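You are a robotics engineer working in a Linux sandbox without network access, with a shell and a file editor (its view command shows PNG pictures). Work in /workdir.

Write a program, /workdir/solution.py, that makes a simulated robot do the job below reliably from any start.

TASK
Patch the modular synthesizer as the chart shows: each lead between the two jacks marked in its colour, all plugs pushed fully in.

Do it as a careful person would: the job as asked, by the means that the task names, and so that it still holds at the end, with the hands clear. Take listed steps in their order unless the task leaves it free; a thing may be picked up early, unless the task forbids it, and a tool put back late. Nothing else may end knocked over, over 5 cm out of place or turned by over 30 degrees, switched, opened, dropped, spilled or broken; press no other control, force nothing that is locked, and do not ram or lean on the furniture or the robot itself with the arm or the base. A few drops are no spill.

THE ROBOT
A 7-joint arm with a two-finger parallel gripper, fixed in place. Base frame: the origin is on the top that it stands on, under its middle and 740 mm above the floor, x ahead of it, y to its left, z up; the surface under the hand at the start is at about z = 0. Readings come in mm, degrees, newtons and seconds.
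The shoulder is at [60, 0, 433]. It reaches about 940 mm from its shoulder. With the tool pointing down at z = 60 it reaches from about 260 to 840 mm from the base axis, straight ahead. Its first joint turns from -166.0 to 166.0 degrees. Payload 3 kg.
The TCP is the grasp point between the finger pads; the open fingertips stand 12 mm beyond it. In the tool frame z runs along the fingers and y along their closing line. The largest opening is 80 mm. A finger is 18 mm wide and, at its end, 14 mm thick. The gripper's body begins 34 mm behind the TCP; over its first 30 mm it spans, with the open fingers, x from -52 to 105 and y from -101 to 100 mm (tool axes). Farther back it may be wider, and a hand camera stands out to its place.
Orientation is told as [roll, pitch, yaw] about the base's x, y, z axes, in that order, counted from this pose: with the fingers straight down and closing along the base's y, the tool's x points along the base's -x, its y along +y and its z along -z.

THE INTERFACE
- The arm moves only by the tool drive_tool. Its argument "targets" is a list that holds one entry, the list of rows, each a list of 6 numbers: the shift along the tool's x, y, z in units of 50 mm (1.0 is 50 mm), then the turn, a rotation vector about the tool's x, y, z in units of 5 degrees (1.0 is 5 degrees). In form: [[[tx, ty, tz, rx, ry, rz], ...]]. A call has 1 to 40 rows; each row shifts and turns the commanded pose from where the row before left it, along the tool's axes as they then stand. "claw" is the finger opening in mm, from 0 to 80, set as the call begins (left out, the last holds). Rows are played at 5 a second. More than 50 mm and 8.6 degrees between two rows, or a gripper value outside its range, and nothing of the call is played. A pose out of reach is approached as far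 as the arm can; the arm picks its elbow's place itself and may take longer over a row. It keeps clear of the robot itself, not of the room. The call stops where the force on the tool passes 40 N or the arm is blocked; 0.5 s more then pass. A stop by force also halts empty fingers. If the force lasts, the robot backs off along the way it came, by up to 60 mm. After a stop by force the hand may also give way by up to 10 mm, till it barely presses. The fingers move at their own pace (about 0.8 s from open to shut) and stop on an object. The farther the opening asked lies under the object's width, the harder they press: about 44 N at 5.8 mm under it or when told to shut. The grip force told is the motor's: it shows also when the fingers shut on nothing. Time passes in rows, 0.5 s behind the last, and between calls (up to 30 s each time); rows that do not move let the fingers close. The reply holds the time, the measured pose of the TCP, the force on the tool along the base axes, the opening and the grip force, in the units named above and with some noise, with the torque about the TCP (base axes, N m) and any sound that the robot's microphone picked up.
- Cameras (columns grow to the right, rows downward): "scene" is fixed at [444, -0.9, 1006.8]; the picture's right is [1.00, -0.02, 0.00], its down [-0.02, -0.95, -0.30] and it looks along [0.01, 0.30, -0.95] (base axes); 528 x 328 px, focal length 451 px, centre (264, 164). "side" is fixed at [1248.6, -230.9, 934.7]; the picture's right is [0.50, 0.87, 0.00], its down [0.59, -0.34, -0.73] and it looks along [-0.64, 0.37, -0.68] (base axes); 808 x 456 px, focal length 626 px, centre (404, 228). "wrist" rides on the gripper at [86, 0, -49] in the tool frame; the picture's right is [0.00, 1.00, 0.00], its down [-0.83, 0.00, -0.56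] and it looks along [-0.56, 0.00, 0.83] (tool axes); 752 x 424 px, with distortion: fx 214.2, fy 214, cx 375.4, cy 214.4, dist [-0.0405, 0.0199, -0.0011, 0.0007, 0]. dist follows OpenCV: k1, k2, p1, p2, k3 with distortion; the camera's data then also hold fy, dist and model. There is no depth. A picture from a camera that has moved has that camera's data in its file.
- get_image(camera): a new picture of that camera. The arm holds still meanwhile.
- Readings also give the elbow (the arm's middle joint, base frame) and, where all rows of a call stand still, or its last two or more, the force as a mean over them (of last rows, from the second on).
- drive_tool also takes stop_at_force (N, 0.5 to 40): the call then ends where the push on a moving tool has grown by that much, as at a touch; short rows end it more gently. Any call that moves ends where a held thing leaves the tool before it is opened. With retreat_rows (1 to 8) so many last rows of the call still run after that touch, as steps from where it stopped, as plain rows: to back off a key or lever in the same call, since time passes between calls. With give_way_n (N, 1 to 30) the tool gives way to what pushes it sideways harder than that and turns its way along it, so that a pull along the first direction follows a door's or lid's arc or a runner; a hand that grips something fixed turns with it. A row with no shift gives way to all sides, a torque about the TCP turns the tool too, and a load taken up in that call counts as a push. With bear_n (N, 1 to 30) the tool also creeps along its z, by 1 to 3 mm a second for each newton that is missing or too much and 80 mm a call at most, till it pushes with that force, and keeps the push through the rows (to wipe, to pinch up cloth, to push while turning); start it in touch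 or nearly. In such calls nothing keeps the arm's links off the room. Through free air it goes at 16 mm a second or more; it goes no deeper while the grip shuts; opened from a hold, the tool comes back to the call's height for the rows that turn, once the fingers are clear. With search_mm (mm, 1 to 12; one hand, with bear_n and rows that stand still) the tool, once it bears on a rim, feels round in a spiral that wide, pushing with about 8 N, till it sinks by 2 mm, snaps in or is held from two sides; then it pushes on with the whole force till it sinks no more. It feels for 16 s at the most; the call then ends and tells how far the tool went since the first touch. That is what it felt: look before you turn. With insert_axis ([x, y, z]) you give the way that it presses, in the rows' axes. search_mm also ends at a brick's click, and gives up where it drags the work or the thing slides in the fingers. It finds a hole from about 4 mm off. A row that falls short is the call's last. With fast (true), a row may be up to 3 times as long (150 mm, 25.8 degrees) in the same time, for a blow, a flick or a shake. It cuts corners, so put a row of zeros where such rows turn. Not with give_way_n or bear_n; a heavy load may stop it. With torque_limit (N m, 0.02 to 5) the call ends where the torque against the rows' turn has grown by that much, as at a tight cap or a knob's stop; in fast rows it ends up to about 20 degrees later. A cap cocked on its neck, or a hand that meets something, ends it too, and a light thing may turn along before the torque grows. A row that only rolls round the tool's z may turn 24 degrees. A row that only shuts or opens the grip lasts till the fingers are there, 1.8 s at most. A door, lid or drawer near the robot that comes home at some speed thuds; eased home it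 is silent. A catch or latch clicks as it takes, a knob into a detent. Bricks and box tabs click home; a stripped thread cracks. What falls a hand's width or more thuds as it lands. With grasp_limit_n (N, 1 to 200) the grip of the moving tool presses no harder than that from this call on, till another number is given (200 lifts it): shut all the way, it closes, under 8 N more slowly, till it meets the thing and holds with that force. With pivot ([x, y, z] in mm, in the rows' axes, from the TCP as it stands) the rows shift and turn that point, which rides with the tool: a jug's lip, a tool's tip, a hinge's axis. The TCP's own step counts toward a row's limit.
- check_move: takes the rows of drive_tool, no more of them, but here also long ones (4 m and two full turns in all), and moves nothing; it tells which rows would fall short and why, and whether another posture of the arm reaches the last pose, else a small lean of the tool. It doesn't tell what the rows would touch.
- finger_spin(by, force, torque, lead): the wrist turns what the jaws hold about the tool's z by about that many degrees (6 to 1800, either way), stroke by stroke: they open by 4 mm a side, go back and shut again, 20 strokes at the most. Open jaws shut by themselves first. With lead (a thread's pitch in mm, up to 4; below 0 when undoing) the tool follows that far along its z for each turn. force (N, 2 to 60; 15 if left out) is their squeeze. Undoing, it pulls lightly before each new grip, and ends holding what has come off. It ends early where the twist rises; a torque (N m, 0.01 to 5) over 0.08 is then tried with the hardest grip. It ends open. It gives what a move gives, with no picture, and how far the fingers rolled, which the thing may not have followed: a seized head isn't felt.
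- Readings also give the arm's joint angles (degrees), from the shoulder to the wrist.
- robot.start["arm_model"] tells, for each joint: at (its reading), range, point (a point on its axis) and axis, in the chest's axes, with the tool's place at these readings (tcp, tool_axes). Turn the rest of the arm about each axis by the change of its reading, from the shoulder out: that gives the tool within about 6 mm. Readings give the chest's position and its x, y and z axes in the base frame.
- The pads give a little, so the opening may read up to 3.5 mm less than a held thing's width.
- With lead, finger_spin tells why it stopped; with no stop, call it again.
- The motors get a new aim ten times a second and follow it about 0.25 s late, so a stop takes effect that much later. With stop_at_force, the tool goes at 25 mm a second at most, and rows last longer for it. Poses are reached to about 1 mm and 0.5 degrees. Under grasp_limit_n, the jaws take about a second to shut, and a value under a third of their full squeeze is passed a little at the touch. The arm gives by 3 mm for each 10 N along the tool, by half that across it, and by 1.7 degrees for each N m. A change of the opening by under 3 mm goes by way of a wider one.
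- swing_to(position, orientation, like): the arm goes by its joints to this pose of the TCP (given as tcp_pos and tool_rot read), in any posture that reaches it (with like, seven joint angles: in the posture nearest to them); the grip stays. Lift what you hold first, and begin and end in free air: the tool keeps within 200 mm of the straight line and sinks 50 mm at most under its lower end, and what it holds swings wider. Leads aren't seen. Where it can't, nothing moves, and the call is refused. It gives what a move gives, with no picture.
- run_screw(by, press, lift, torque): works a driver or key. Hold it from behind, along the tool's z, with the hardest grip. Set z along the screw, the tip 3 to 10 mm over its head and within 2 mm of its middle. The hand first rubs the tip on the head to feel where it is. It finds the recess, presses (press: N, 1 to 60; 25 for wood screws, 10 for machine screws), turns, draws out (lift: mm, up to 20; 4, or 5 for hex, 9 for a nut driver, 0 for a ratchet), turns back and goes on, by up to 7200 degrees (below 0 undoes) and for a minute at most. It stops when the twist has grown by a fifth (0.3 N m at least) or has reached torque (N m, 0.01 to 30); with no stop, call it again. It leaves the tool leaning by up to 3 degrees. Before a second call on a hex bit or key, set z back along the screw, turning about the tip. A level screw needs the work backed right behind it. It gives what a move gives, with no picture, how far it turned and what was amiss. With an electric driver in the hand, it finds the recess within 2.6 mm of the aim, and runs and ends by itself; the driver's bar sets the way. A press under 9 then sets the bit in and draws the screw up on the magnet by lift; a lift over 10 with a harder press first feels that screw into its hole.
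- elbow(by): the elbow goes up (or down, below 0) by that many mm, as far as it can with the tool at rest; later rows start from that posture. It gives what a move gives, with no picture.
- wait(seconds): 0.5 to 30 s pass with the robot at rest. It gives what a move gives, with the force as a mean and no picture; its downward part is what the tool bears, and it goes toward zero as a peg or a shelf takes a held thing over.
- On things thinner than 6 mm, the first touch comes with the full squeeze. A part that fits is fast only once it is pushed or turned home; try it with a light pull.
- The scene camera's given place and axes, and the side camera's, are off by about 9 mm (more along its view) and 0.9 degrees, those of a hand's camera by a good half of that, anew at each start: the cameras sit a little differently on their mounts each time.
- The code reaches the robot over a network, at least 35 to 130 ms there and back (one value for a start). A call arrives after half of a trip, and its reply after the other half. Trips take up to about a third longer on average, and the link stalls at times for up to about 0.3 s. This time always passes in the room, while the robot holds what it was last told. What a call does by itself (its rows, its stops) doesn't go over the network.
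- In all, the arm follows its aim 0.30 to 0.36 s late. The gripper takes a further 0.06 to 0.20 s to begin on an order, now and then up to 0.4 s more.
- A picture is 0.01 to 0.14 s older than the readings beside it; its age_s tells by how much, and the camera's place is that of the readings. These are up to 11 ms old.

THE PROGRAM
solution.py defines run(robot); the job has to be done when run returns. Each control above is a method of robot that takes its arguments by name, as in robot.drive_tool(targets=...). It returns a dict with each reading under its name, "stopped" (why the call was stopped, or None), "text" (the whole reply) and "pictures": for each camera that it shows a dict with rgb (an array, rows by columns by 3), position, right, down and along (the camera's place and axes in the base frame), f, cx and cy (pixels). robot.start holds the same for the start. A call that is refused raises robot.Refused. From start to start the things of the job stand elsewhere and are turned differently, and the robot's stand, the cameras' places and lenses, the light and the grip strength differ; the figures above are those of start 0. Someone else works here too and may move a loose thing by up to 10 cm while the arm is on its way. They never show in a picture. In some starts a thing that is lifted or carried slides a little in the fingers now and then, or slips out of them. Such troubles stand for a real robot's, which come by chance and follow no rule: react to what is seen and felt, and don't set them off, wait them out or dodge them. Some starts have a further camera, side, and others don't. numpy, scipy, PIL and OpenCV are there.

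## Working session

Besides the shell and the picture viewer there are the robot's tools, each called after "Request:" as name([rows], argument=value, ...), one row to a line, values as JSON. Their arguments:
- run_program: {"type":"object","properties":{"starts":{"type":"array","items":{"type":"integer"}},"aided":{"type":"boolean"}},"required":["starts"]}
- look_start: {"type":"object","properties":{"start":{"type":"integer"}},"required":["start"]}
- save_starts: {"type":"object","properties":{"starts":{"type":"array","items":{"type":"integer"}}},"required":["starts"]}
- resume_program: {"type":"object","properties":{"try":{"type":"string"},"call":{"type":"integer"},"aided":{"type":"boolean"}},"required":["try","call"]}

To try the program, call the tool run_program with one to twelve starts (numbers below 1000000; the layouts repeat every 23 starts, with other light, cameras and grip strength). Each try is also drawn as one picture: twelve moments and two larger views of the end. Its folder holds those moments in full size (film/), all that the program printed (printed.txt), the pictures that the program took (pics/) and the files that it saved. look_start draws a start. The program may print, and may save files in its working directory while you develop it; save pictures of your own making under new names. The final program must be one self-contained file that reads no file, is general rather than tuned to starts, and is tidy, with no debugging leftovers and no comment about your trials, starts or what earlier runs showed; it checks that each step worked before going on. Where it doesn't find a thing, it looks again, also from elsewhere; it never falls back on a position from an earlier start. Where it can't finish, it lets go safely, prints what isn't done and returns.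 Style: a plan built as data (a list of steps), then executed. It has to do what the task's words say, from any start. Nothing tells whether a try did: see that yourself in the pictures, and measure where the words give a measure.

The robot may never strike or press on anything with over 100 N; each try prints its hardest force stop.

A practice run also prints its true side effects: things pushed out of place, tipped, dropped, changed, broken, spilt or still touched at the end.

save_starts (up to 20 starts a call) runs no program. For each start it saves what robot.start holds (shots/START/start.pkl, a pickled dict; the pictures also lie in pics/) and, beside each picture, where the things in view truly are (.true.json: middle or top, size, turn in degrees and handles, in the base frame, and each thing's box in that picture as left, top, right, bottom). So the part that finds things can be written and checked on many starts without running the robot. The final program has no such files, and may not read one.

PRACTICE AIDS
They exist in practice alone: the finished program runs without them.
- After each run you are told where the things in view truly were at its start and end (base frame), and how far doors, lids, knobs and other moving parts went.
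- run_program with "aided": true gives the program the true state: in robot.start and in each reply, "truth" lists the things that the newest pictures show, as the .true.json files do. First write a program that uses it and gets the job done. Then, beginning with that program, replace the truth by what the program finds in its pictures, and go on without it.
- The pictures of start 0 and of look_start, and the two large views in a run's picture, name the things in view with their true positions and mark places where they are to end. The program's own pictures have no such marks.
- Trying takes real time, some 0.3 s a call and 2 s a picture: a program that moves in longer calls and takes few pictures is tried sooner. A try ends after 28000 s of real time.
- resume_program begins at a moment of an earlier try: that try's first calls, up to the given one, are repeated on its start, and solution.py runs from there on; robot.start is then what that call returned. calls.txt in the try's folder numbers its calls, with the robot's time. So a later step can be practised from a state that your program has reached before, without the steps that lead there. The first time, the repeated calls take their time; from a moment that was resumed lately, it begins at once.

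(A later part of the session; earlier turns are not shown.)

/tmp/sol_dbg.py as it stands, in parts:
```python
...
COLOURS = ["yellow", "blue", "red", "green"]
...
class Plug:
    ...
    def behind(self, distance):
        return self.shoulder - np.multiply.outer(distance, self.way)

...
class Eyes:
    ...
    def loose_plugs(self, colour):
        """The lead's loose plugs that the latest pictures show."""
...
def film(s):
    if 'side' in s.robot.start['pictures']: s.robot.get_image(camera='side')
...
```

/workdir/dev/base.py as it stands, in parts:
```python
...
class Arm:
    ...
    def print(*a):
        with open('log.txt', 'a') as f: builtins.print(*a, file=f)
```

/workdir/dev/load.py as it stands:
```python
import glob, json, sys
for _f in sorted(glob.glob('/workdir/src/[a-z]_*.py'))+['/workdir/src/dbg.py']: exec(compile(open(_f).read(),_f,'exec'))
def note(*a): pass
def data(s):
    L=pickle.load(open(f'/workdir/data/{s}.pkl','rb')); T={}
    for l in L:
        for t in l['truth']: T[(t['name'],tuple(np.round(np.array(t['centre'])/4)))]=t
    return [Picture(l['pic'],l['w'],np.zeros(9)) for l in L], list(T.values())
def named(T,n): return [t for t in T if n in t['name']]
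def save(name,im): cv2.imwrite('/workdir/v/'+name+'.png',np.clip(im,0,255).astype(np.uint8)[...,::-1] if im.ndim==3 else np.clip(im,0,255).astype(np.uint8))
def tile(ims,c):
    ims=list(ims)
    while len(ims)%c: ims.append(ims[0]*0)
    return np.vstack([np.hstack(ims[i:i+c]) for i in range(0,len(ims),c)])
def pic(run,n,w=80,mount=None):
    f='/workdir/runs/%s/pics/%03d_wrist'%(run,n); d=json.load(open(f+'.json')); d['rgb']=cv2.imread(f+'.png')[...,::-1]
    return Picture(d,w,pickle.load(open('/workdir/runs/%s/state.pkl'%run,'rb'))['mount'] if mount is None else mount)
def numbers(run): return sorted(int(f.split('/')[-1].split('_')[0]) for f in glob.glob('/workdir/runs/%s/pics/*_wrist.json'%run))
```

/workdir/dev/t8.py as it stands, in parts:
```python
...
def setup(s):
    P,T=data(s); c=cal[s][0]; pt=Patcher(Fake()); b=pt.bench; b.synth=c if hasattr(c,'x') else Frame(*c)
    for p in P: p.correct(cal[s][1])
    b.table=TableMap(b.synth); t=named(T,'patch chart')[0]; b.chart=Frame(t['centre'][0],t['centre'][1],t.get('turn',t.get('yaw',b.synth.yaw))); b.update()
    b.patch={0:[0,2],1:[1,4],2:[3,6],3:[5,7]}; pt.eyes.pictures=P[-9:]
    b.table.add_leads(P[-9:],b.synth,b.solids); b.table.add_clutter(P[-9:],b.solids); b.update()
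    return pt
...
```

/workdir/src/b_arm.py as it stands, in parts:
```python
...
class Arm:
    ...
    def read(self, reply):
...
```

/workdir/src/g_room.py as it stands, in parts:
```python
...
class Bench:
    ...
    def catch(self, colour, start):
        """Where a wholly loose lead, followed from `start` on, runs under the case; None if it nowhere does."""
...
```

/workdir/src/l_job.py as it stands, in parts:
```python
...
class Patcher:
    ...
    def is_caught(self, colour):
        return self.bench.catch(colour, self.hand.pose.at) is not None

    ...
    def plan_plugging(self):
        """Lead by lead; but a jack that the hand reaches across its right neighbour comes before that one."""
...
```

```bash
cd /workdir && cat > dev/t17.py <<'EOF'
exec(open('/workdir/dev/t8.py').read().split("if __name__")[0])
note=lambda *a:None
for s in range(23):
    pt=setup(s); b=pt.bench; print(s,end=' ')
    for c in range(4):
        if pt.is_caught(c):
            ps=sorted(pt.eyes.loose_plugs(c),key=partial(pt.risk_of_pull,c)); print(COLOURS[c][0],end=':')
            for p in ps:
                k=b.catch(c,p.behind(37)); print('(%.0f,%.0f)%s%s'%(*k.spot[:2],'P'*bool(k.past_corner),'J'*bool(k.may_jam)),end='')
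            print(end=' ')
    print(''.join(str(st.arguments[1]) for st in pt.plan_plugging()))
EOF
python3 dev/t17.py 2>&1 | tail -24
```

```text
0 g:(160,-65)PJ(136,-72)PJ 02573614
1 g:(47,-74)(102,-73) 57021436
2 y:(-29,-72)(-89,-72) 02145736
3 g:(159,25)(148,-76)PJ 57021436
4 y:(-159,37)(-159,-5) 02573614
5 y:(-98,-74)(-159,-61)PJ g:(150,-77)P(160,-68)P 57021436
6 b:(112,-72)(157,-37) 36145702
7 g:(61,-73)(103,-72) 57021436
8 y:(-101,-71)(-149,-76)PJ b:(157,31)(158,-14) g:(156,77)P(160,65)PJ 02365714
9 b:(157,23)(159,-40) g:(160,-67)P(148,-76)PJ 57021436
10 r:(-153,-76)P(-160,-59)P 36014257
11 g:(102,-72)(146,-76)PJ 36570214
12 y:(-160,-60)P(-160,-60)P g:(143,-77)P(157,-73)PJ 57023614
13 y:(-90,-72)(-149,-77)PJ 01423657
14 01425736
15 y:(-133,-74)(-158,-29) 02361457
16 y:(-153,-77)P(-159,-66)P 01425736
17 y:(-20,-77)(2,-77) g:(65,-72)(127,-73)P 57014236
18 y:(-99,-72)(-144,-77)PJ 01425736
19 y:(-109,-73)(-154,-75)PJ r:(-160,-7)(-159,-28) g:(153,-76)P(156,-76)PJ 02365714
20 y:(-160,-53)P(-151,-77)PJ g:(155,-76)P(160,-58)PJ 01234567
21 y:(-61,-73)(-106,-73) g:(158,67)P(158,76)P 02145736
22 y:(-159,-67)P(-148,-76)PJ 02145736
```

Request:
run_program(starts=[58,59,60,61,62,63,64,65,66,67,68,72])

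```text
start 58: the program ran to its end; ended at 1478 s after 876 calls; force stops 0; side effects: none; picture: runs/028_start58/film.png
truly, at the start (base frame, mm): yellow patch lead middle [306.0, 242.0, 2.0]; yellow plug middle [293.0, 152.0, 5.0], turned 146.0 degrees; yellow plug middle [326.0, 130.0, 5.0], turned 146.0 degrees; blue patch lead middle [724.0, 359.0, 2.0]; blue plug middle [760.0, 247.0, 5.0], turned -153.0 degrees; blue plug middle [796.0, 266.0, 5.0], turned -153.0 degrees; red patch lead middle [138.0, 207.0, 2.0]; red plug middle [168.0, 93.0, 5.0], turned -155.0 degrees; red plug middle [204.0, 110.0, 5.0], turned -155.0 degrees; green patch lead middle [634.0, 255.0, 3.0]; green plug middle [607.0, 140.0, 5.0], turned 177.0 degrees; green plug middle [647.0, 138.0, 5.0], turned 177.0 degrees
truly, at the end (base frame, mm): yellow patch lead middle [404.0, 312.0, 77.0]; yellow plug middle [417.0, 282.0, 63.0], turned -122.0 degrees; yellow plug middle [351.0, 260.0, 63.0], turned 7.0 degrees; blue patch lead middle [469.0, 324.0, 94.0]; blue plug middle [483.0, 305.0, 63.0], turned 108.0 degrees; blue plug middle [384.0, 271.0, 63.0], turned -162.0 degrees; red patch lead middle [480.0, 289.0, 83.0]; red plug middle [450.0, 293.0, 63.0], turned 63.0 degrees; red plug middle [549.0, 327.0, 63.0], turned 169.0 degrees; green patch lead middle [579.0, 334.0, 65.0]; green plug middle [516.0, 316.0, 63.0], turned -171.0 degrees; green plug middle [583.0, 339.0, 63.0], turned -157.0 degrees; modular synthesizer middle [452.0, 343.0, 34.0], turned 19.0 degrees
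All leads are patched.

start 59: the program ran to its end; ended at 956 s after 565 calls; force stops 0; side effects: none; picture: runs/028_start59/film.png
truly, at the start (base frame, mm): yellow patch lead middle [376.0, -51.0, 2.0]; yellow plug middle [264.0, -84.0, 5.0], turned 116.0 degrees; yellow plug middle [281.0, -120.0, 5.0], turned 116.0 degrees; blue patch lead middle [672.0, -330.0, 2.0]; blue plug middle [567.0, -384.0, 5.0], turned 153.0 degrees; blue plug middle [603.0, -402.0, 5.0], turned 153.0 degrees; red patch lead middle [338.0, 37.0, 2.0]; red plug middle [221.0, 30.0, 5.0], turned 103.0 degrees; red plug middle [230.0, -9.0, 5.0], turned 103.0 degrees; green patch lead middle [760.0, -189.0, 2.0]; green plug middle [669.0, -263.0, 5.0], turned 139.0 degrees; green plug middle [699.0, -289.0, 5.0], turned 139.0 degrees; modular synthesizer middle [535.0, -106.0, 34.0], turned -64.0 degrees; patch chart middle [676.0, 110.0, 133.0], turned -43.0 degrees
truly, at the end (base frame, mm): yellow patch lead middle [400.0, -17.0, 94.0]; yellow plug middle [424.0, -36.0, 63.0], turned -112.0 degrees; yellow plug middle [461.0, -96.0, 63.0], turned -156.0 degrees; blue patch lead middle [465.0, -127.0, 65.0]; blue plug middle [497.0, -156.0, 63.0], turned 26.0 degrees; blue plug middle [442.0, -66.0, 63.0], turned 130.0 degrees; red patch lead middle [505.0, -126.0, 83.0]; red plug middle [479.0, -126.0, 63.0], turned 131.0 degrees; red plug middle [534.0, -216.0, 63.0], turned -53.0 degrees; green patch lead middle [529.0, -233.0, 68.0]; green plug middle [552.0, -246.0, 63.0], turned 76.0 degrees; green plug middle [515.0, -186.0, 63.0], turned 134.0 degrees; modular synthesizer middle [527.0, -117.0, 34.0], turned -59.0 degrees
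All leads are patched.

start 60: the program ran to its end; ended at 808 s after 464 calls; force stops 1, the hardest at 40 N; side effects: none; picture: runs/028_start60/film.png
truly, at the start (base frame, mm): yellow patch lead middle [186.0, 184.0, 2.0]; yellow plug middle [220.0, 72.0, 5.0], turned -153.0 degrees; yellow plug middle [256.0, 90.0, 5.0], turned -153.0 degrees; blue patch lead middle [699.0, 432.0, 2.0]; blue plug middle [668.0, 319.0, 5.0], turned 174.0 degrees; blue plug middle [707.0, 315.0, 5.0], turned 174.0 degrees; red patch lead middle [121.0, 439.0, 2.0]; red plug middle [38.0, 356.0, 5.0], turned 145.0 degrees; red plug middle [71.0, 333.0, 5.0], turned 145.0 degrees; green patch lead middle [615.0, 272.0, 2.0]; green plug middle [547.0, 181.0, 5.0], turned 146.0 degrees; green plug middle [580.0, 158.0, 5.0], turned 146.0 degrees; modular synthesizer middle [390.0, 312.0, 34.0], turned -6.0 degrees; patch chart middle [449.0, 593.0, 133.0], turned 2.0 degrees
truly, at the end (base frame, mm): yellow patch lead middle [290.0, 252.0, 63.0]; yellow plug middle [263.0, 278.0, 63.0], turned -155.0 degrees; yellow plug middle [333.0, 271.0, 63.0], turned -135.0 degrees; blue patch lead middle [313.0, 250.0, 62.0]; blue plug middle [298.0, 275.0, 63.0], turned -163.0 degrees; blue plug middle [402.0, 265.0, 63.0], turned -69.0 degrees; red patch lead middle [416.0, 307.0, 94.0]; red plug middle [472.0, 257.0, 63.0], turned -44.0 degrees; red plug middle [368.0, 268.0, 63.0], turned -176.0 degrees; green patch lead middle [485.0, 309.0, 95.0]; green plug middle [507.0, 254.0, 63.0], turned -49.0 degrees; green plug middle [438.0, 261.0, 63.0], turned 165.0 degrees
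All leads are patched.

start 61: the program ran to its end; ended at 1679 s after 966 calls; force stops 0; side effects: none; picture: runs/028_start61/film.png
truly, at the start (base frame, mm): yellow patch lead middle [288.0, 220.0, 2.0]; yellow plug middle [317.0, 107.0, 5.0], turned -156.0 degrees; yellow plug middle [353.0, 123.0, 5.0], turned -156.0 degrees; blue patch lead middle [737.0, 265.0, 2.0]; blue plug middle [743.0, 145.0, 5.0], turned -156.0 degrees; blue plug middle [779.0, 162.0, 5.0], turned -156.0 degrees; red patch lead middle [205.0, 274.0, 2.0]; red plug middle [185.0, 158.0, 5.0], turned -180.0 degrees; red plug middle [225.0, 159.0, 5.0], turned -180.0 degrees; green patch lead middle [669.0, 438.0, 2.0]; green plug middle [661.0, 320.0, 5.0], turned -173.0 degrees; green plug middle [700.0, 326.0, 5.0], turned -173.0 degrees; modular synthesizer middle [441.0, 310.0, 34.0], turned -2.0 degrees
truly, at the end (base frame, mm): yellow patch lead middle [332.0, 229.0, 64.0]; yellow plug middle [319.0, 261.0, 64.0], turned 126.0 degrees; yellow plug middle [389.0, 261.0, 63.0], turned 51.0 degrees; blue patch lead middle [364.0, 236.0, 86.0]; blue plug middle [354.0, 261.0, 63.0], turned 14.0 degrees; blue plug middle [459.0, 261.0, 63.0], turned -44.0 degrees; red patch lead middle [472.0, 274.0, 81.0]; red plug middle [528.0, 260.0, 63.0], turned 43.0 degrees; red plug middle [424.0, 261.0, 63.0], turned 62.0 degrees; green patch lead middle [479.0, 242.0, 91.0]; green plug middle [494.0, 260.0, 63.0], turned 174.0 degrees; green plug middle [564.0, 260.0, 63.0], turned -95.0 degrees; modular synthesizer middle [441.0, 307.0, 34.0], turned 0.0 degrees
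All leads are patched.

start 62: the program ran to its end; ended at 593 s after 395 calls; force stops 0; side effects: none; picture: runs/028_start62/film.png
truly, at the start (base frame, mm): yellow patch lead middle [206.0, -120.0, 2.0]; yellow plug middle [100.0, -170.0, 5.0], turned 125.0 degrees; yellow plug middle [123.0, -203.0, 5.0], turned 125.0 degrees; blue patch lead middle [270.0, -550.0, 2.0]; blue plug middle [155.0, -575.0, 5.0], turned 112.0 degrees; blue plug middle [170.0, -612.0, 5.0], turned 112.0 degrees; red patch lead middle [342.0, 89.0, 2.0]; red plug middle [225.0, 77.0, 5.0], turned 106.0 degrees; red plug middle [236.0, 38.0, 5.0], turned 106.0 degrees; green patch lead middle [170.0, -488.0, 2.0]; green plug middle [68.0, -430.0, 5.0], turned 70.0 degrees; green plug middle [55.0, -468.0, 5.0], turned 70.0 degrees; modular synthesizer middle [274.0, -302.0, 34.0], turned -92.0 degrees; patch chart middle [531.0, -222.0, 133.0], turned -86.0 degrees
truly, at the end (base frame, mm): yellow patch lead middle [122.0, -254.0, 46.0]; yellow plug middle [197.0, -195.0, 63.0], turned 7.0 degrees; yellow plug middle [-33.0, -266.0, 5.0], turned 51.0 degrees; blue patch lead middle [272.0, -550.0, 2.0]; blue plug middle [155.0, -575.0, 5.0], turned 112.0 degrees; blue plug middle [173.0, -611.0, 5.0], turned 111.0 degrees; red patch lead middle [342.0, 89.0, 2.0]; red plug middle [236.0, 38.0, 5.0], turned 106.0 degrees; green patch lead middle [193.0, -343.0, 91.0]; green plug middle [217.0, -369.0, 63.0], turned 138.0 degrees; green plug middle [225.0, -438.0, 63.0], turned -123.0 degrees; modular synthesizer middle [257.0, -311.0, 34.0], turned -83.0 degrees
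Could not plug the yellow lead into jack 3: the arm fell short of a pose.
Could not plug the blue lead into jack 2: the arm fell short of a pose.
Could not plug the blue lead into jack 5: the arm fell short of a pose.
Could not plug the red lead into jack 4: the arm fell short of a pose.
Could not plug the red lead into jack 7: the arm fell short of a pose.
Could not check the plugs: no view can be reached.
Could not find the leads: no view can be reached.
Could not plug the yellow lead into jack 3: the arm fell short of a pose.
Could not plug the blue lead into jack 2: the arm fell short of a pose.
Could not plug the blue lead into jack 5: the arm fell short of a pose.
Could not plug the red lead into jack 4: the arm fell short of a pose.
Could not plug the red lead into jack 7: the arm fell short of a pose.
Could not check the plugs: no view can be reached.
Could not find the leads: no view can be reached.
Could not plug the yellow lead into jack 3: the arm fell short of a pose.

start 63: the program ran to its end; ended at 1603 s after 868 calls; force stops 0; side effects: none; picture: runs/028_start63/film.png
truly, at the start (base frame, mm): yellow patch lead middle [249.0, 179.0, 12.0]; yellow plug middle [154.0, 112.0, 5.0], turned 156.0 degrees; yellow plug middle [189.0, 95.0, 5.0], turned 156.0 degrees; blue patch lead middle [545.0, 223.0, 2.0]; blue plug middle [507.0, 112.0, 5.0], turned 171.0 degrees; blue plug middle [546.0, 106.0, 5.0], turned 171.0 degrees; red patch lead middle [72.0, 393.0, 2.0]; red plug middle [-14.0, 314.0, 5.0], turned 143.0 degrees; red plug middle [17.0, 289.0, 5.0], turned 143.0 degrees; green patch lead middle [407.0, 233.0, 2.0]; green plug middle [381.0, 119.0, 5.0], turned 178.0 degrees; green plug middle [422.0,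 117.0, 5.0], turned 177.0 degrees; modular synthesizer middle [297.0, 299.0, 34.0], turned 15.0 degrees
truly, at the end (base frame, mm): yellow patch lead middle [312.0, 255.0, 104.0]; yellow plug middle [169.0, 223.0, 63.0], turned -144.0 degrees; yellow plug middle [441.0, 191.0, 21.0], turned -156.0 degrees; blue patch lead middle [282.0, 273.0, 88.0]; blue plug middle [309.0, 230.0, 63.0], turned -4.0 degrees; blue plug middle [204.0, 225.0, 63.0], turned -140.0 degrees; red patch lead middle [312.0, 263.0, 97.0]; red plug middle [274.0, 229.0, 63.0], turned -178.0 degrees; red plug middle [379.0, 235.0, 63.0], turned -59.0 degrees; green patch lead middle [338.0, 283.0, 93.0]; green plug middle [413.0, 236.0, 63.0], turned 28.0 degrees; green plug middle [344.0, 232.0, 63.0], turned 53.0 degrees; modular synthesizer middle [289.0, 276.0, 34.0], turned 3.0 degrees
Could not plug the yellow lead into jack 3: the lead cannot be taken anywhere.

start 64: the program ran to its end; ended at 916 s after 515 calls; force stops 0; side effects: patch yellow lead is still touched; picture: runs/028_start64/film.png
truly, at the start (base frame, mm): yellow patch lead middle [171.0, -187.0, 2.0]; yellow plug middle [67.0, -135.0, 5.0], turned 73.0 degrees; yellow plug middle [55.0, -173.0, 5.0], turned 73.0 degrees; blue patch lead middle [154.0, -597.0, 2.0]; blue plug middle [39.0, -566.0, 5.0], turned 91.0 degrees; blue plug middle [40.0, -606.0, 5.0], turned 91.0 degrees; red patch lead middle [357.0, -1.0, 2.0]; red plug middle [240.0, 7.0, 5.0], turned 96.0 degrees; red plug middle [244.0, -32.0, 5.0], turned 96.0 degrees; green patch lead middle [247.0, -515.0, 2.0]; green plug middle [131.0, -527.0, 5.0], turned 106.0 degrees; green plug middle [142.0, -566.0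, 5.0], turned 106.0 degrees; modular synthesizer middle [221.0, -304.0, 34.0], turned -89.0 degrees; patch chart middle [510.0, -326.0, 133.0], turned -91.0 degrees
truly, at the end (base frame, mm): yellow patch lead middle [158.0, -167.0, 94.0]; yellow plug middle [169.0, -257.0, 63.0], turned 47.0 degrees; blue patch lead middle [238.0, -279.0, 86.0]; blue plug middle [166.0, -222.0, 63.0], turned 107.0 degrees; blue plug middle [174.0, -327.0, 63.0], turned 143.0 degrees; red patch lead middle [206.0, -374.0, 93.0]; red plug middle [172.0, -292.0, 63.0], turned 95.0 degrees; red plug middle [180.0, -397.0, 63.0], turned -6.0 degrees; green patch lead middle [251.0, -399.0, 99.0]; green plug middle [183.0, -432.0, 63.0], turned -109.0 degrees; green plug middle [178.0, -362.0, 63.0], turned 88.0 degrees
All leads are patched.

start 65: the program ran to its end; ended at 934 s after 535 calls; force stops 1, the hardest at 40 N; side effects: none; picture: runs/028_start65/film.png
truly, at the start (base frame, mm): yellow patch lead middle [312.0, 225.0, 2.0]; yellow plug middle [254.0, 123.0, 5.0], turned 160.0 degrees; yellow plug middle [291.0, 110.0, 5.0], turned 160.0 degrees; blue patch lead middle [656.0, 227.0, 2.0]; blue plug middle [684.0, 113.0, 5.0], turned -156.0 degrees; blue plug middle [721.0, 129.0, 5.0], turned -156.0 degrees; red patch lead middle [222.0, 199.0, 2.0]; red plug middle [156.0, 102.0, 5.0], turned 155.0 degrees; red plug middle [192.0, 85.0, 5.0], turned 155.0 degrees; green patch lead middle [602.0, 190.0, 4.0]; green plug middle [593.0, 73.0, 5.0], turned -144.0 degrees; green plug middle [626.0, 97.0, 5.0], turned -144.0 degrees; modular synthesizer middle [436.0, 260.0, 34.0], turned -3.0 degrees
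truly, at the end (base frame, mm): yellow patch lead middle [300.0, 206.0, 69.0]; yellow plug middle [303.0, 228.0, 63.0], turned -64.0 degrees; yellow plug middle [373.0, 219.0, 63.0], turned -110.0 degrees; blue patch lead middle [435.0, 203.0, 83.0]; blue plug middle [442.0, 210.0, 63.0], turned 39.0 degrees; blue plug middle [338.0, 224.0, 63.0], turned -16.0 degrees; red patch lead middle [415.0, 243.0, 103.0]; red plug middle [511.0, 200.0, 63.0], turned 8.0 degrees; red plug middle [408.0, 214.0, 63.0], turned 86.0 degrees; green patch lead middle [512.0, 187.0, 71.0]; green plug middle [546.0, 195.0, 64.0], turned 117.0 degrees; green plug middle [477.0, 205.0, 63.0], turned 172.0 degrees
All leads are patched.

start 66: the program ran to its end; ended at 1018 s after 604 calls; force stops 0; side effects: none; picture: runs/028_start66/film.png
truly, at the start (base frame, mm): yellow patch lead middle [250.0, 167.0, 2.0]; yellow plug middle [180.0, 83.0, 5.0], turned 134.0 degrees; yellow plug middle [208.0, 55.0, 5.0], turned 134.0 degrees; blue patch lead middle [753.0, -124.0, 2.0]; blue plug middle [638.0, -148.0, 5.0], turned 111.0 degrees; blue plug middle [652.0, -185.0, 5.0], turned 111.0 degrees; red patch lead middle [211.0, 352.0, 2.0]; red plug middle [156.0, 248.0, 5.0], turned 162.0 degrees; red plug middle [193.0, 236.0, 5.0], turned 162.0 degrees; green patch lead middle [495.0, -102.0, 2.0]; green plug middle [380.0, -123.0, 5.0], turned 111.0 degrees; green plug middle [394.0, -161.0, 5.0], turned 111.0 degrees; modular synthesizer middle [410.0, 64.0, 34.0], turned -58.0 degrees; patch chart middle [552.0, 290.0, 133.0], turned -44.0 degrees
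truly, at the end (base frame, mm): yellow patch lead middle [364.0, 123.0, 91.0]; yellow plug middle [319.0, 127.0, 63.0], turned 168.0 degrees; yellow plug middle [367.0, 76.0, 63.0], turned -126.0 degrees; blue patch lead middle [412.0, 38.0, 91.0]; blue plug middle [343.0, 102.0, 63.0], turned 153.0 degrees; blue plug middle [416.0, 26.0, 63.0], turned 105.0 degrees; red patch lead middle [468.0, -5.0, 95.0]; red plug middle [392.0, 52.0, 63.0], turned 148.0 degrees; red plug middle [465.0, -24.0, 63.0], turned 142.0 degrees; green patch lead middle [489.0, 5.0, 93.0]; green plug middle [440.0, 1.0, 63.0], turned 56.0 degrees; green plug middle [489.0, -49.0, 63.0], turned 19.0 degrees; orange block middle [652.0, -352.0, 30.0], turned -40.0 degrees; teal block middle [716.0, -289.0, 45.0], turned -46.0 degrees
All leads are patched.

start 67: the program ran to its end; ended at 770 s after 469 calls; force stops 0; side effects: none; picture: runs/028_start67/film.png
truly, at the start (base frame, mm): yellow patch lead middle [379.0, 258.0, 2.0]; yellow plug middle [316.0, 160.0, 5.0], turned 157.0 degrees; yellow plug middle [353.0, 144.0, 5.0], turned 157.0 degrees; blue patch lead middle [726.0, 247.0, 2.0]; blue plug middle [678.0, 138.0, 5.0], turned 176.0 degrees; blue plug middle [718.0, 135.0, 5.0], turned 176.0 degrees; red patch lead middle [79.0, 392.0, 2.0]; red plug middle [135.0, 289.0, 5.0], turned -142.0 degrees; red plug middle [167.0, 314.0, 5.0], turned -142.0 degrees; green patch lead middle [631.0, 352.0, 2.0]; green plug middle [654.0, 237.0, 5.0], turned -159.0 degrees; green plug middle [691.0, 251.0, 5.0], turned -159.0 degrees; modular synthesizer middle [445.0, 280.0, 34.0], turned 0.0 degrees; patch chart middle [419.0, 579.0, 133.0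], turned -3.0 degrees
truly, at the end (base frame, mm): yellow patch lead middle [341.0, 237.0, 77.0]; yellow plug middle [391.0, 237.0, 63.0], turned 60.0 degrees; yellow plug middle [321.0, 238.0, 63.0], turned -32.0 degrees; blue patch lead middle [430.0, 303.0, 127.0]; blue plug middle [356.0, 238.0, 63.0], turned -172.0 degrees; blue plug middle [461.0, 236.0, 64.0], turned 149.0 degrees; red patch lead middle [421.0, 239.0, 94.0]; red plug middle [426.0, 237.0, 63.0], turned -179.0 degrees; red plug middle [531.0, 236.0, 63.0], turned -26.0 degrees; green patch lead middle [530.0, 298.0, 95.0]; green plug middle [496.0, 236.0, 63.0], turned -178.0 degrees; green plug middle [566.0, 235.0, 63.0], turned -10.0 degrees; modular synthesizer middle [444.0, 282.0, 34.0], turned -1.0 degrees
All leads are patched.

start 68: the program ran to its end; ended at 782 s after 478 calls; force stops 0; side effects: none; picture: runs/028_start68/film.png
truly, at the start (base frame, mm): yellow patch lead middle [285.0, -36.0, 2.0]; yellow plug middle [253.0, -141.0, 5.0], turned 158.0 degrees; yellow plug middle [290.0, -156.0, 5.0], turned 158.0 degrees; blue patch lead middle [769.0, -196.0, 3.0]; blue plug middle [674.0, -265.0, 5.0], turned 135.0 degrees; blue plug middle [703.0, -293.0, 5.0], turned 132.0 degrees; red patch lead middle [303.0, 232.0, 2.0]; red plug middle [237.0, 135.0, 5.0], turned 155.0 degrees; red plug middle [273.0, 119.0, 5.0], turned 155.0 degrees; green patch lead middle [696.0, -240.0, 2.0]; green plug middle [590.0, -289.0, 5.0], turned 126.0 degrees; green plug middle [612.0, -323.0, 5.0], turned 125.0 degrees; modular synthesizer middle [464.0, -94.0, 34.0], turned -49.0 degrees
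truly, at the end (base frame, mm): yellow patch lead middle [323.0, -33.0, 68.0]; yellow plug middle [395.0, -85.0, 63.0], turned -147.0 degrees; blue patch lead middle [437.0, -115.0, 95.0]; blue plug middle [442.0, -138.0, 63.0], turned -71.0 degrees; blue plug middle [372.0, -59.0, 63.0], turned 140.0 degrees; red patch lead middle [441.0, -125.0, 83.0]; red plug middle [418.0, -111.0, 63.0], turned 130.0 degrees; red plug middle [488.0, -190.0, 63.0], turned -69.0 degrees; green patch lead middle [486.0, -200.0, 82.0]; green plug middle [511.0, -216.0, 63.0], turned -4.0 degrees; green plug middle [465.0, -164.0, 63.0], turned 129.0 degrees
All leads are patched.

start 72: the program ran to its end; ended at 902 s after 520 calls; force stops 0; side effects: none; picture: runs/028_start72/film.png
truly, at the start (base frame, mm): yellow patch lead middle [287.0, -68.0, 2.0]; yellow plug middle [172.0, -46.0, 5.0], turned 89.0 degrees; yellow plug middle [171.0, -86.0, 5.0], turned 89.0 degrees; blue patch lead middle [161.0, -527.0, 2.0]; blue plug middle [53.0, -571.0, 5.0], turned 121.0 degrees; blue plug middle [74.0, -605.0, 5.0], turned 122.0 degrees; red patch lead middle [307.0, 36.0, 2.0]; red plug middle [189.0, 33.0, 5.0], turned 102.0 degrees; red plug middle [197.0, -6.0, 5.0], turned 102.0 degrees; green patch lead middle [251.0, -456.0, 3.0]; green plug middle [139.0, -494.0, 5.0], turned 115.0 degrees; green plug middle [165.0, -535.0, 5.0], turned 124.0 degrees; orange block middle [162.0, -760.0, 30.0], turned -85.0 degrees
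truly, at the end (base frame, mm): yellow patch lead middle [191.0, -184.0, 89.0]; yellow plug middle [202.0, -184.0, 63.0], turned -127.0 degrees; yellow plug middle [215.0, -253.0, 63.0], turned 133.0 degrees; blue patch lead middle [190.0, -258.0, 65.0]; blue plug middle [228.0, -321.0, 63.0], turned -59.0 degrees; blue plug middle [208.0, -218.0, 63.0], turned -58.0 degrees; red patch lead middle [244.0, -296.0, 93.0]; red plug middle [221.0, -287.0, 64.0], turned 111.0 degrees; red plug middle [241.0, -390.0, 63.0], turned -74.0 degrees; green patch lead middle [216.0, -354.0, 73.0]; green plug middle [235.0, -356.0, 63.0], turned -178.0 degrees; green plug middle [248.0, -424.0, 63.0], turned 175.0 degrees
All leads are patched.
```

```bash
cd /workdir && cat > dev/sum.sh <<'EOF'
#!/bin/bash
cd /workdir; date
for d in runs/$1_*; do echo -n "--- ${d#runs/*_start} "; grep -o 'snaps.*' $d/log.txt | tr '\n' ' '; echo "relays $(grep -c '^  grasp' $d/log.txt) pecks $(grep -c peck $d/log.txt) refused $(grep -c 'SWING ref' $d/log.txt) combs $(grep -c 'comb' $d/log.txt) rakes $(grep -c RAKE $d/log.txt)"
grep -E 'TROUBLE|FORCE|heard [pt]|FAILED|AGAIN|UNPLUG|ABORT' $d/log.txt | sed -E 's/\[(-?[0-9.]+, ){6}-?[0-9.]+\]//; s/ +/ /g; s/stopped in row [0-9]+: the force on the tool passed its limit at 40 N \(the readings are from//; s/; the commanded pose is now the measured one//' | cut -c1-140
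python3 - $d/log.txt <<'PY'
import sys,numpy as np
m=[np.array(l.split('[')[1].split(']')[0].split(),float) for l in open(sys.argv[1]) if 'synth moved' in l]
if m and np.hypot(*sum(m)[:2])>8: print(' moved',sum(m).round(1))
PY
done
EOF
chmod +x dev/sum.sh; dev/sum.sh 028
```

```text
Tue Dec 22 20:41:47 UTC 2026
--- 58 snaps 8 relays 11 pecks 15 refused 0 combs 2 rakes 0
 TROUBLE the synthesizer is not where it was t=390 call=237
 TROUBLE the plug is no longer where it was t=616 call=371
 TROUBLE the fingers missed the lead t=642 call=389
 TROUBLE the fingers missed the lead t=682 call=422
 TROUBLE the hand met something above the lead t=720 call=453
 heard thud call 535
--- 59 snaps 8 relays 2 pecks 17 refused 0 combs 0 rakes 0
 UNPLUG 3
 heard pop call 245
 TROUBLE the synthesizer is not where it was t=860 call=503
 moved [ -8.4 -10.2   5.7]
--- 60 snaps 8 relays 4 pecks 8 refused 0 combs 0 rakes 0
 TROUBLE the plug cannot be picked up as it lies t=179 call=106
 FORCE STOP 124  af {'claw': 0}
--- 61 snaps 8 relays 5 pecks 83 refused 1 combs 1 rakes 0
 TROUBLE the arm fell short of a pose t=105 call=60
 TROUBLE in let_go the arm fell short of a pose
 TROUBLE the plug has shifted in the fingers t=638 call=342
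 TROUBLE the tip did not find the hole t=956 call=526
 TROUBLE the tip did not find the hole t=1318 call=749
 PRESS AGAIN 4 3.2325343978441055
--- 62 relays 4 pecks 3 refused 0 combs 0 rakes 0
 TROUBLE the arm fell short of a pose t=62 call=47
 TROUBLE there is no clear way to a pose t=308 call=174
 TROUBLE in let_go there is no clear way to a pose
 TROUBLE no view can be reached t=556 call=321
FAILED plug the yellow lead into jack 3 the arm fell short of a pose
 TROUBLE no view can be reached t=559 call=326
FAILED plug the blue lead into jack 2 the arm fell short of a pose
 TROUBLE no view can be reached t=562 call=331
FAILED plug the blue lead into jack 5 the arm fell short of a pose
 TROUBLE no view can be reached t=565 call=336
FAILED plug the red lead into jack 4 the arm fell short of a pose
 TROUBLE no view can be reached t=568 call=341
FAILED plug the red lead into jack 7 the arm fell short of a pose
FAILED check the plugs no view can be reached
FAILED find the leads no view can be reached
 TROUBLE no view can be reached t=571 call=355
FAILED plug the yellow lead into jack 3 the arm fell short of a pose
 TROUBLE no view can be reached t=576 call=360
FAILED plug the blue lead into jack 2 the arm fell short of a pose
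 TROUBLE no view can be reached t=579 call=365
FAILED plug the blue lead into jack 5 the arm fell short of a pose
 TROUBLE no view can be reached t=582 call=370
FAILED plug the red lead into jack 4 the arm fell short of a pose
 TROUBLE no view can be reached t=585 call=375
FAILED plug the red lead into jack 7 the arm fell short of a pose
FAILED check the plugs no view can be reached
FAILED find the leads no view can be reached
 TROUBLE no view can be reached t=588 call=389
FAILED plug the yellow lead into jack 3 the arm fell short of a pose
 TROUBLE no view can be reached t=593 call=394
ABORTED
 moved [-17.1  -9.5   8.1]
--- 63 snaps 7 relays 4 pecks 8 refused 1 combs 0 rakes 2
 TROUBLE the lead cannot be taken anywhere t=698 call=400
 TROUBLE the hand met something above the lead t=765 call=431
 TROUBLE the lead cannot be taken anywhere t=798 call=458
 TROUBLE the lead cannot be taken anywhere t=856 call=485
 TROUBLE the lead cannot be taken anywhere t=913 call=512
 TROUBLE the lead cannot be taken anywhere t=971 call=539
 TROUBLE the lead cannot be taken anywhere t=1028 call=566
 TROUBLE the hand met something above the lead t=1096 call=597
 TROUBLE the lead cannot be taken anywhere t=1130 call=624
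FAILED plug the yellow lead into jack 3 the lead cannot be taken anywhere
 TROUBLE the lead cannot be taken anywhere t=1342 call=759
 TROUBLE the lead cannot be taken anywhere t=1400 call=786
 TROUBLE the lead cannot be taken anywhere t=1457 call=813
 TROUBLE the lead cannot be taken anywhere t=1515 call=840
 TROUBLE the lead cannot be taken anywhere t=1572 call=867
ABORTED
 moved [ -7.9 -24.  -11.5]
--- 64 snaps 8 relays 4 pecks 13 refused 0 combs 0 rakes 2
--- 65 snaps 8 relays 5 pecks 8 refused 0 combs 0 rakes 0
 TROUBLE the plug cannot be picked up as it lies t=714 call=404
 FORCE STOP 506  a {'stop_at_force': 2.5}
--- 66 snaps 8 relays 7 pecks 8 refused 0 combs 0 rakes 0
 UNPLUG 0
 TROUBLE the hand cannot get at the jack t=649 call=366
 UNPLUG 0
 TROUBLE the hand cannot get at the jack t=677 call=389
 moved [27.7  6.3 11.6]
--- 67 snaps 8 relays 3 pecks 11 refused 0 combs 0 rakes 0
 PRESS AGAIN 1 4.338313451678928
--- 68 snaps 8 relays 4 pecks 14 refused 1 combs 0 rakes 0
--- 72 snaps 8 relays 5 pecks 14 refused 1 combs 1 rakes 0
```

```bash
cd /workdir && python3 - <<'EOF'
import cv2,numpy as np
ims=[cv2.imread('/workdir/runs/028_start%d/film.png'%s) for s in (64,62)]
cv2.imwrite('/workdir/v/a.png',np.vstack([im[600:] for im in ims]))
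EOF
grep -n '' runs/028_start62/log.txt | grep -v 'peck\|gap/m\|heard\|forces\|local\|in hand\|spot\|track' | sed -E 's/ +/ /g; s/, /,/g' | awk '/jack 3/{p=1} p' | cut -c1-190 | head -24
```

```text
89:== plug the yellow lead into jack 3
90:yellow open [2] [([-25,-136,9],-39,0)] t=519 call=302 map09
91: grasp yellow plug [ -16. -125. 10.] turn 200 tilt 18 litter 6
92: taken at [-0.3 0.5 0. ] z 14.5 width 8.0
94: untwist [ 130.7 -310.5 93.8] [-109.5,28.5,33.1,149.3,114.2,1.5,-3.0] 536.0
95: -> [-95.9,23.6,25.9,152.5,97.1,0.2,22.1] None 537.6
96: -> [-90.2,19.2,21.3,159.9,56.4,-2.0,65.0] None 539.5
97: -> [-67.6,15.1,-3.3,162.5,25.1,2.4,95.9] None 541.2
98: no way False [ -76.6 -271.2 61.2] -29 18 [-111.4 -322.7 216.4] 62 28 [-163.5,37.6,32.1,162.6,9.5,-10.6,64.0]
99: view skipped [ -86.6 -275.9 300. ] there is no clear way to a pose
100: no way False [ -76.6 -271.2 61.2] -29 18 [ 11.1 -362.1 216.4] 82 28 [-163.5,37.6,32.1,162.6,9.5,-10.6,64.0]
101: view skipped [ 18.2 -309.6 300. ] there is no clear way to a pose
102: TROUBLE no view can be reached [-163.5,37.6,32.1,162.6,9.5,-10.6,64.0] t=556 call=321
103:FAILED plug the yellow lead into jack 3 the arm fell short of a pose
104:== plug the blue lead into jack 2
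105: no way False [ -80.7 -268.3 75.7] -29 18 [ 206.1 -633. 216.4] 103 28 [-163.2,34.0,19.8,161.3,-41.5,-7.6,104.5]
106: view skipped [ 194.2 -581.4 300. ] there is no clear way to a pose
107: no way False [ -80.7 -268.3 75.7] -29 18 [ 319.8 -595.4 216.4] 114 28 [-163.2,34.0,19.8,161.3,-41.5,-7.6,104.5]
108: view skipped [ 298.7 -546.9 300. ] there is no clear way to a pose
109: TROUBLE no view can be reached [-163.2,34.0,19.8,161.3,-41.5,-7.6,104.5] t=559 call=326
110:FAILED plug the blue lead into jack 2 the arm fell short of a pose
111:== plug the blue lead into jack 5
112: no way False [ -80.8 -268.4 77.7] -29 18 [ 206.1 -633. 216.4] 103 28 [-164.1,33.8,20.6,161.5,-41.6,-7.2,104.5]
113: view skipped [ 194.2 -581.4 300. ] there is no clear way to a pose
```

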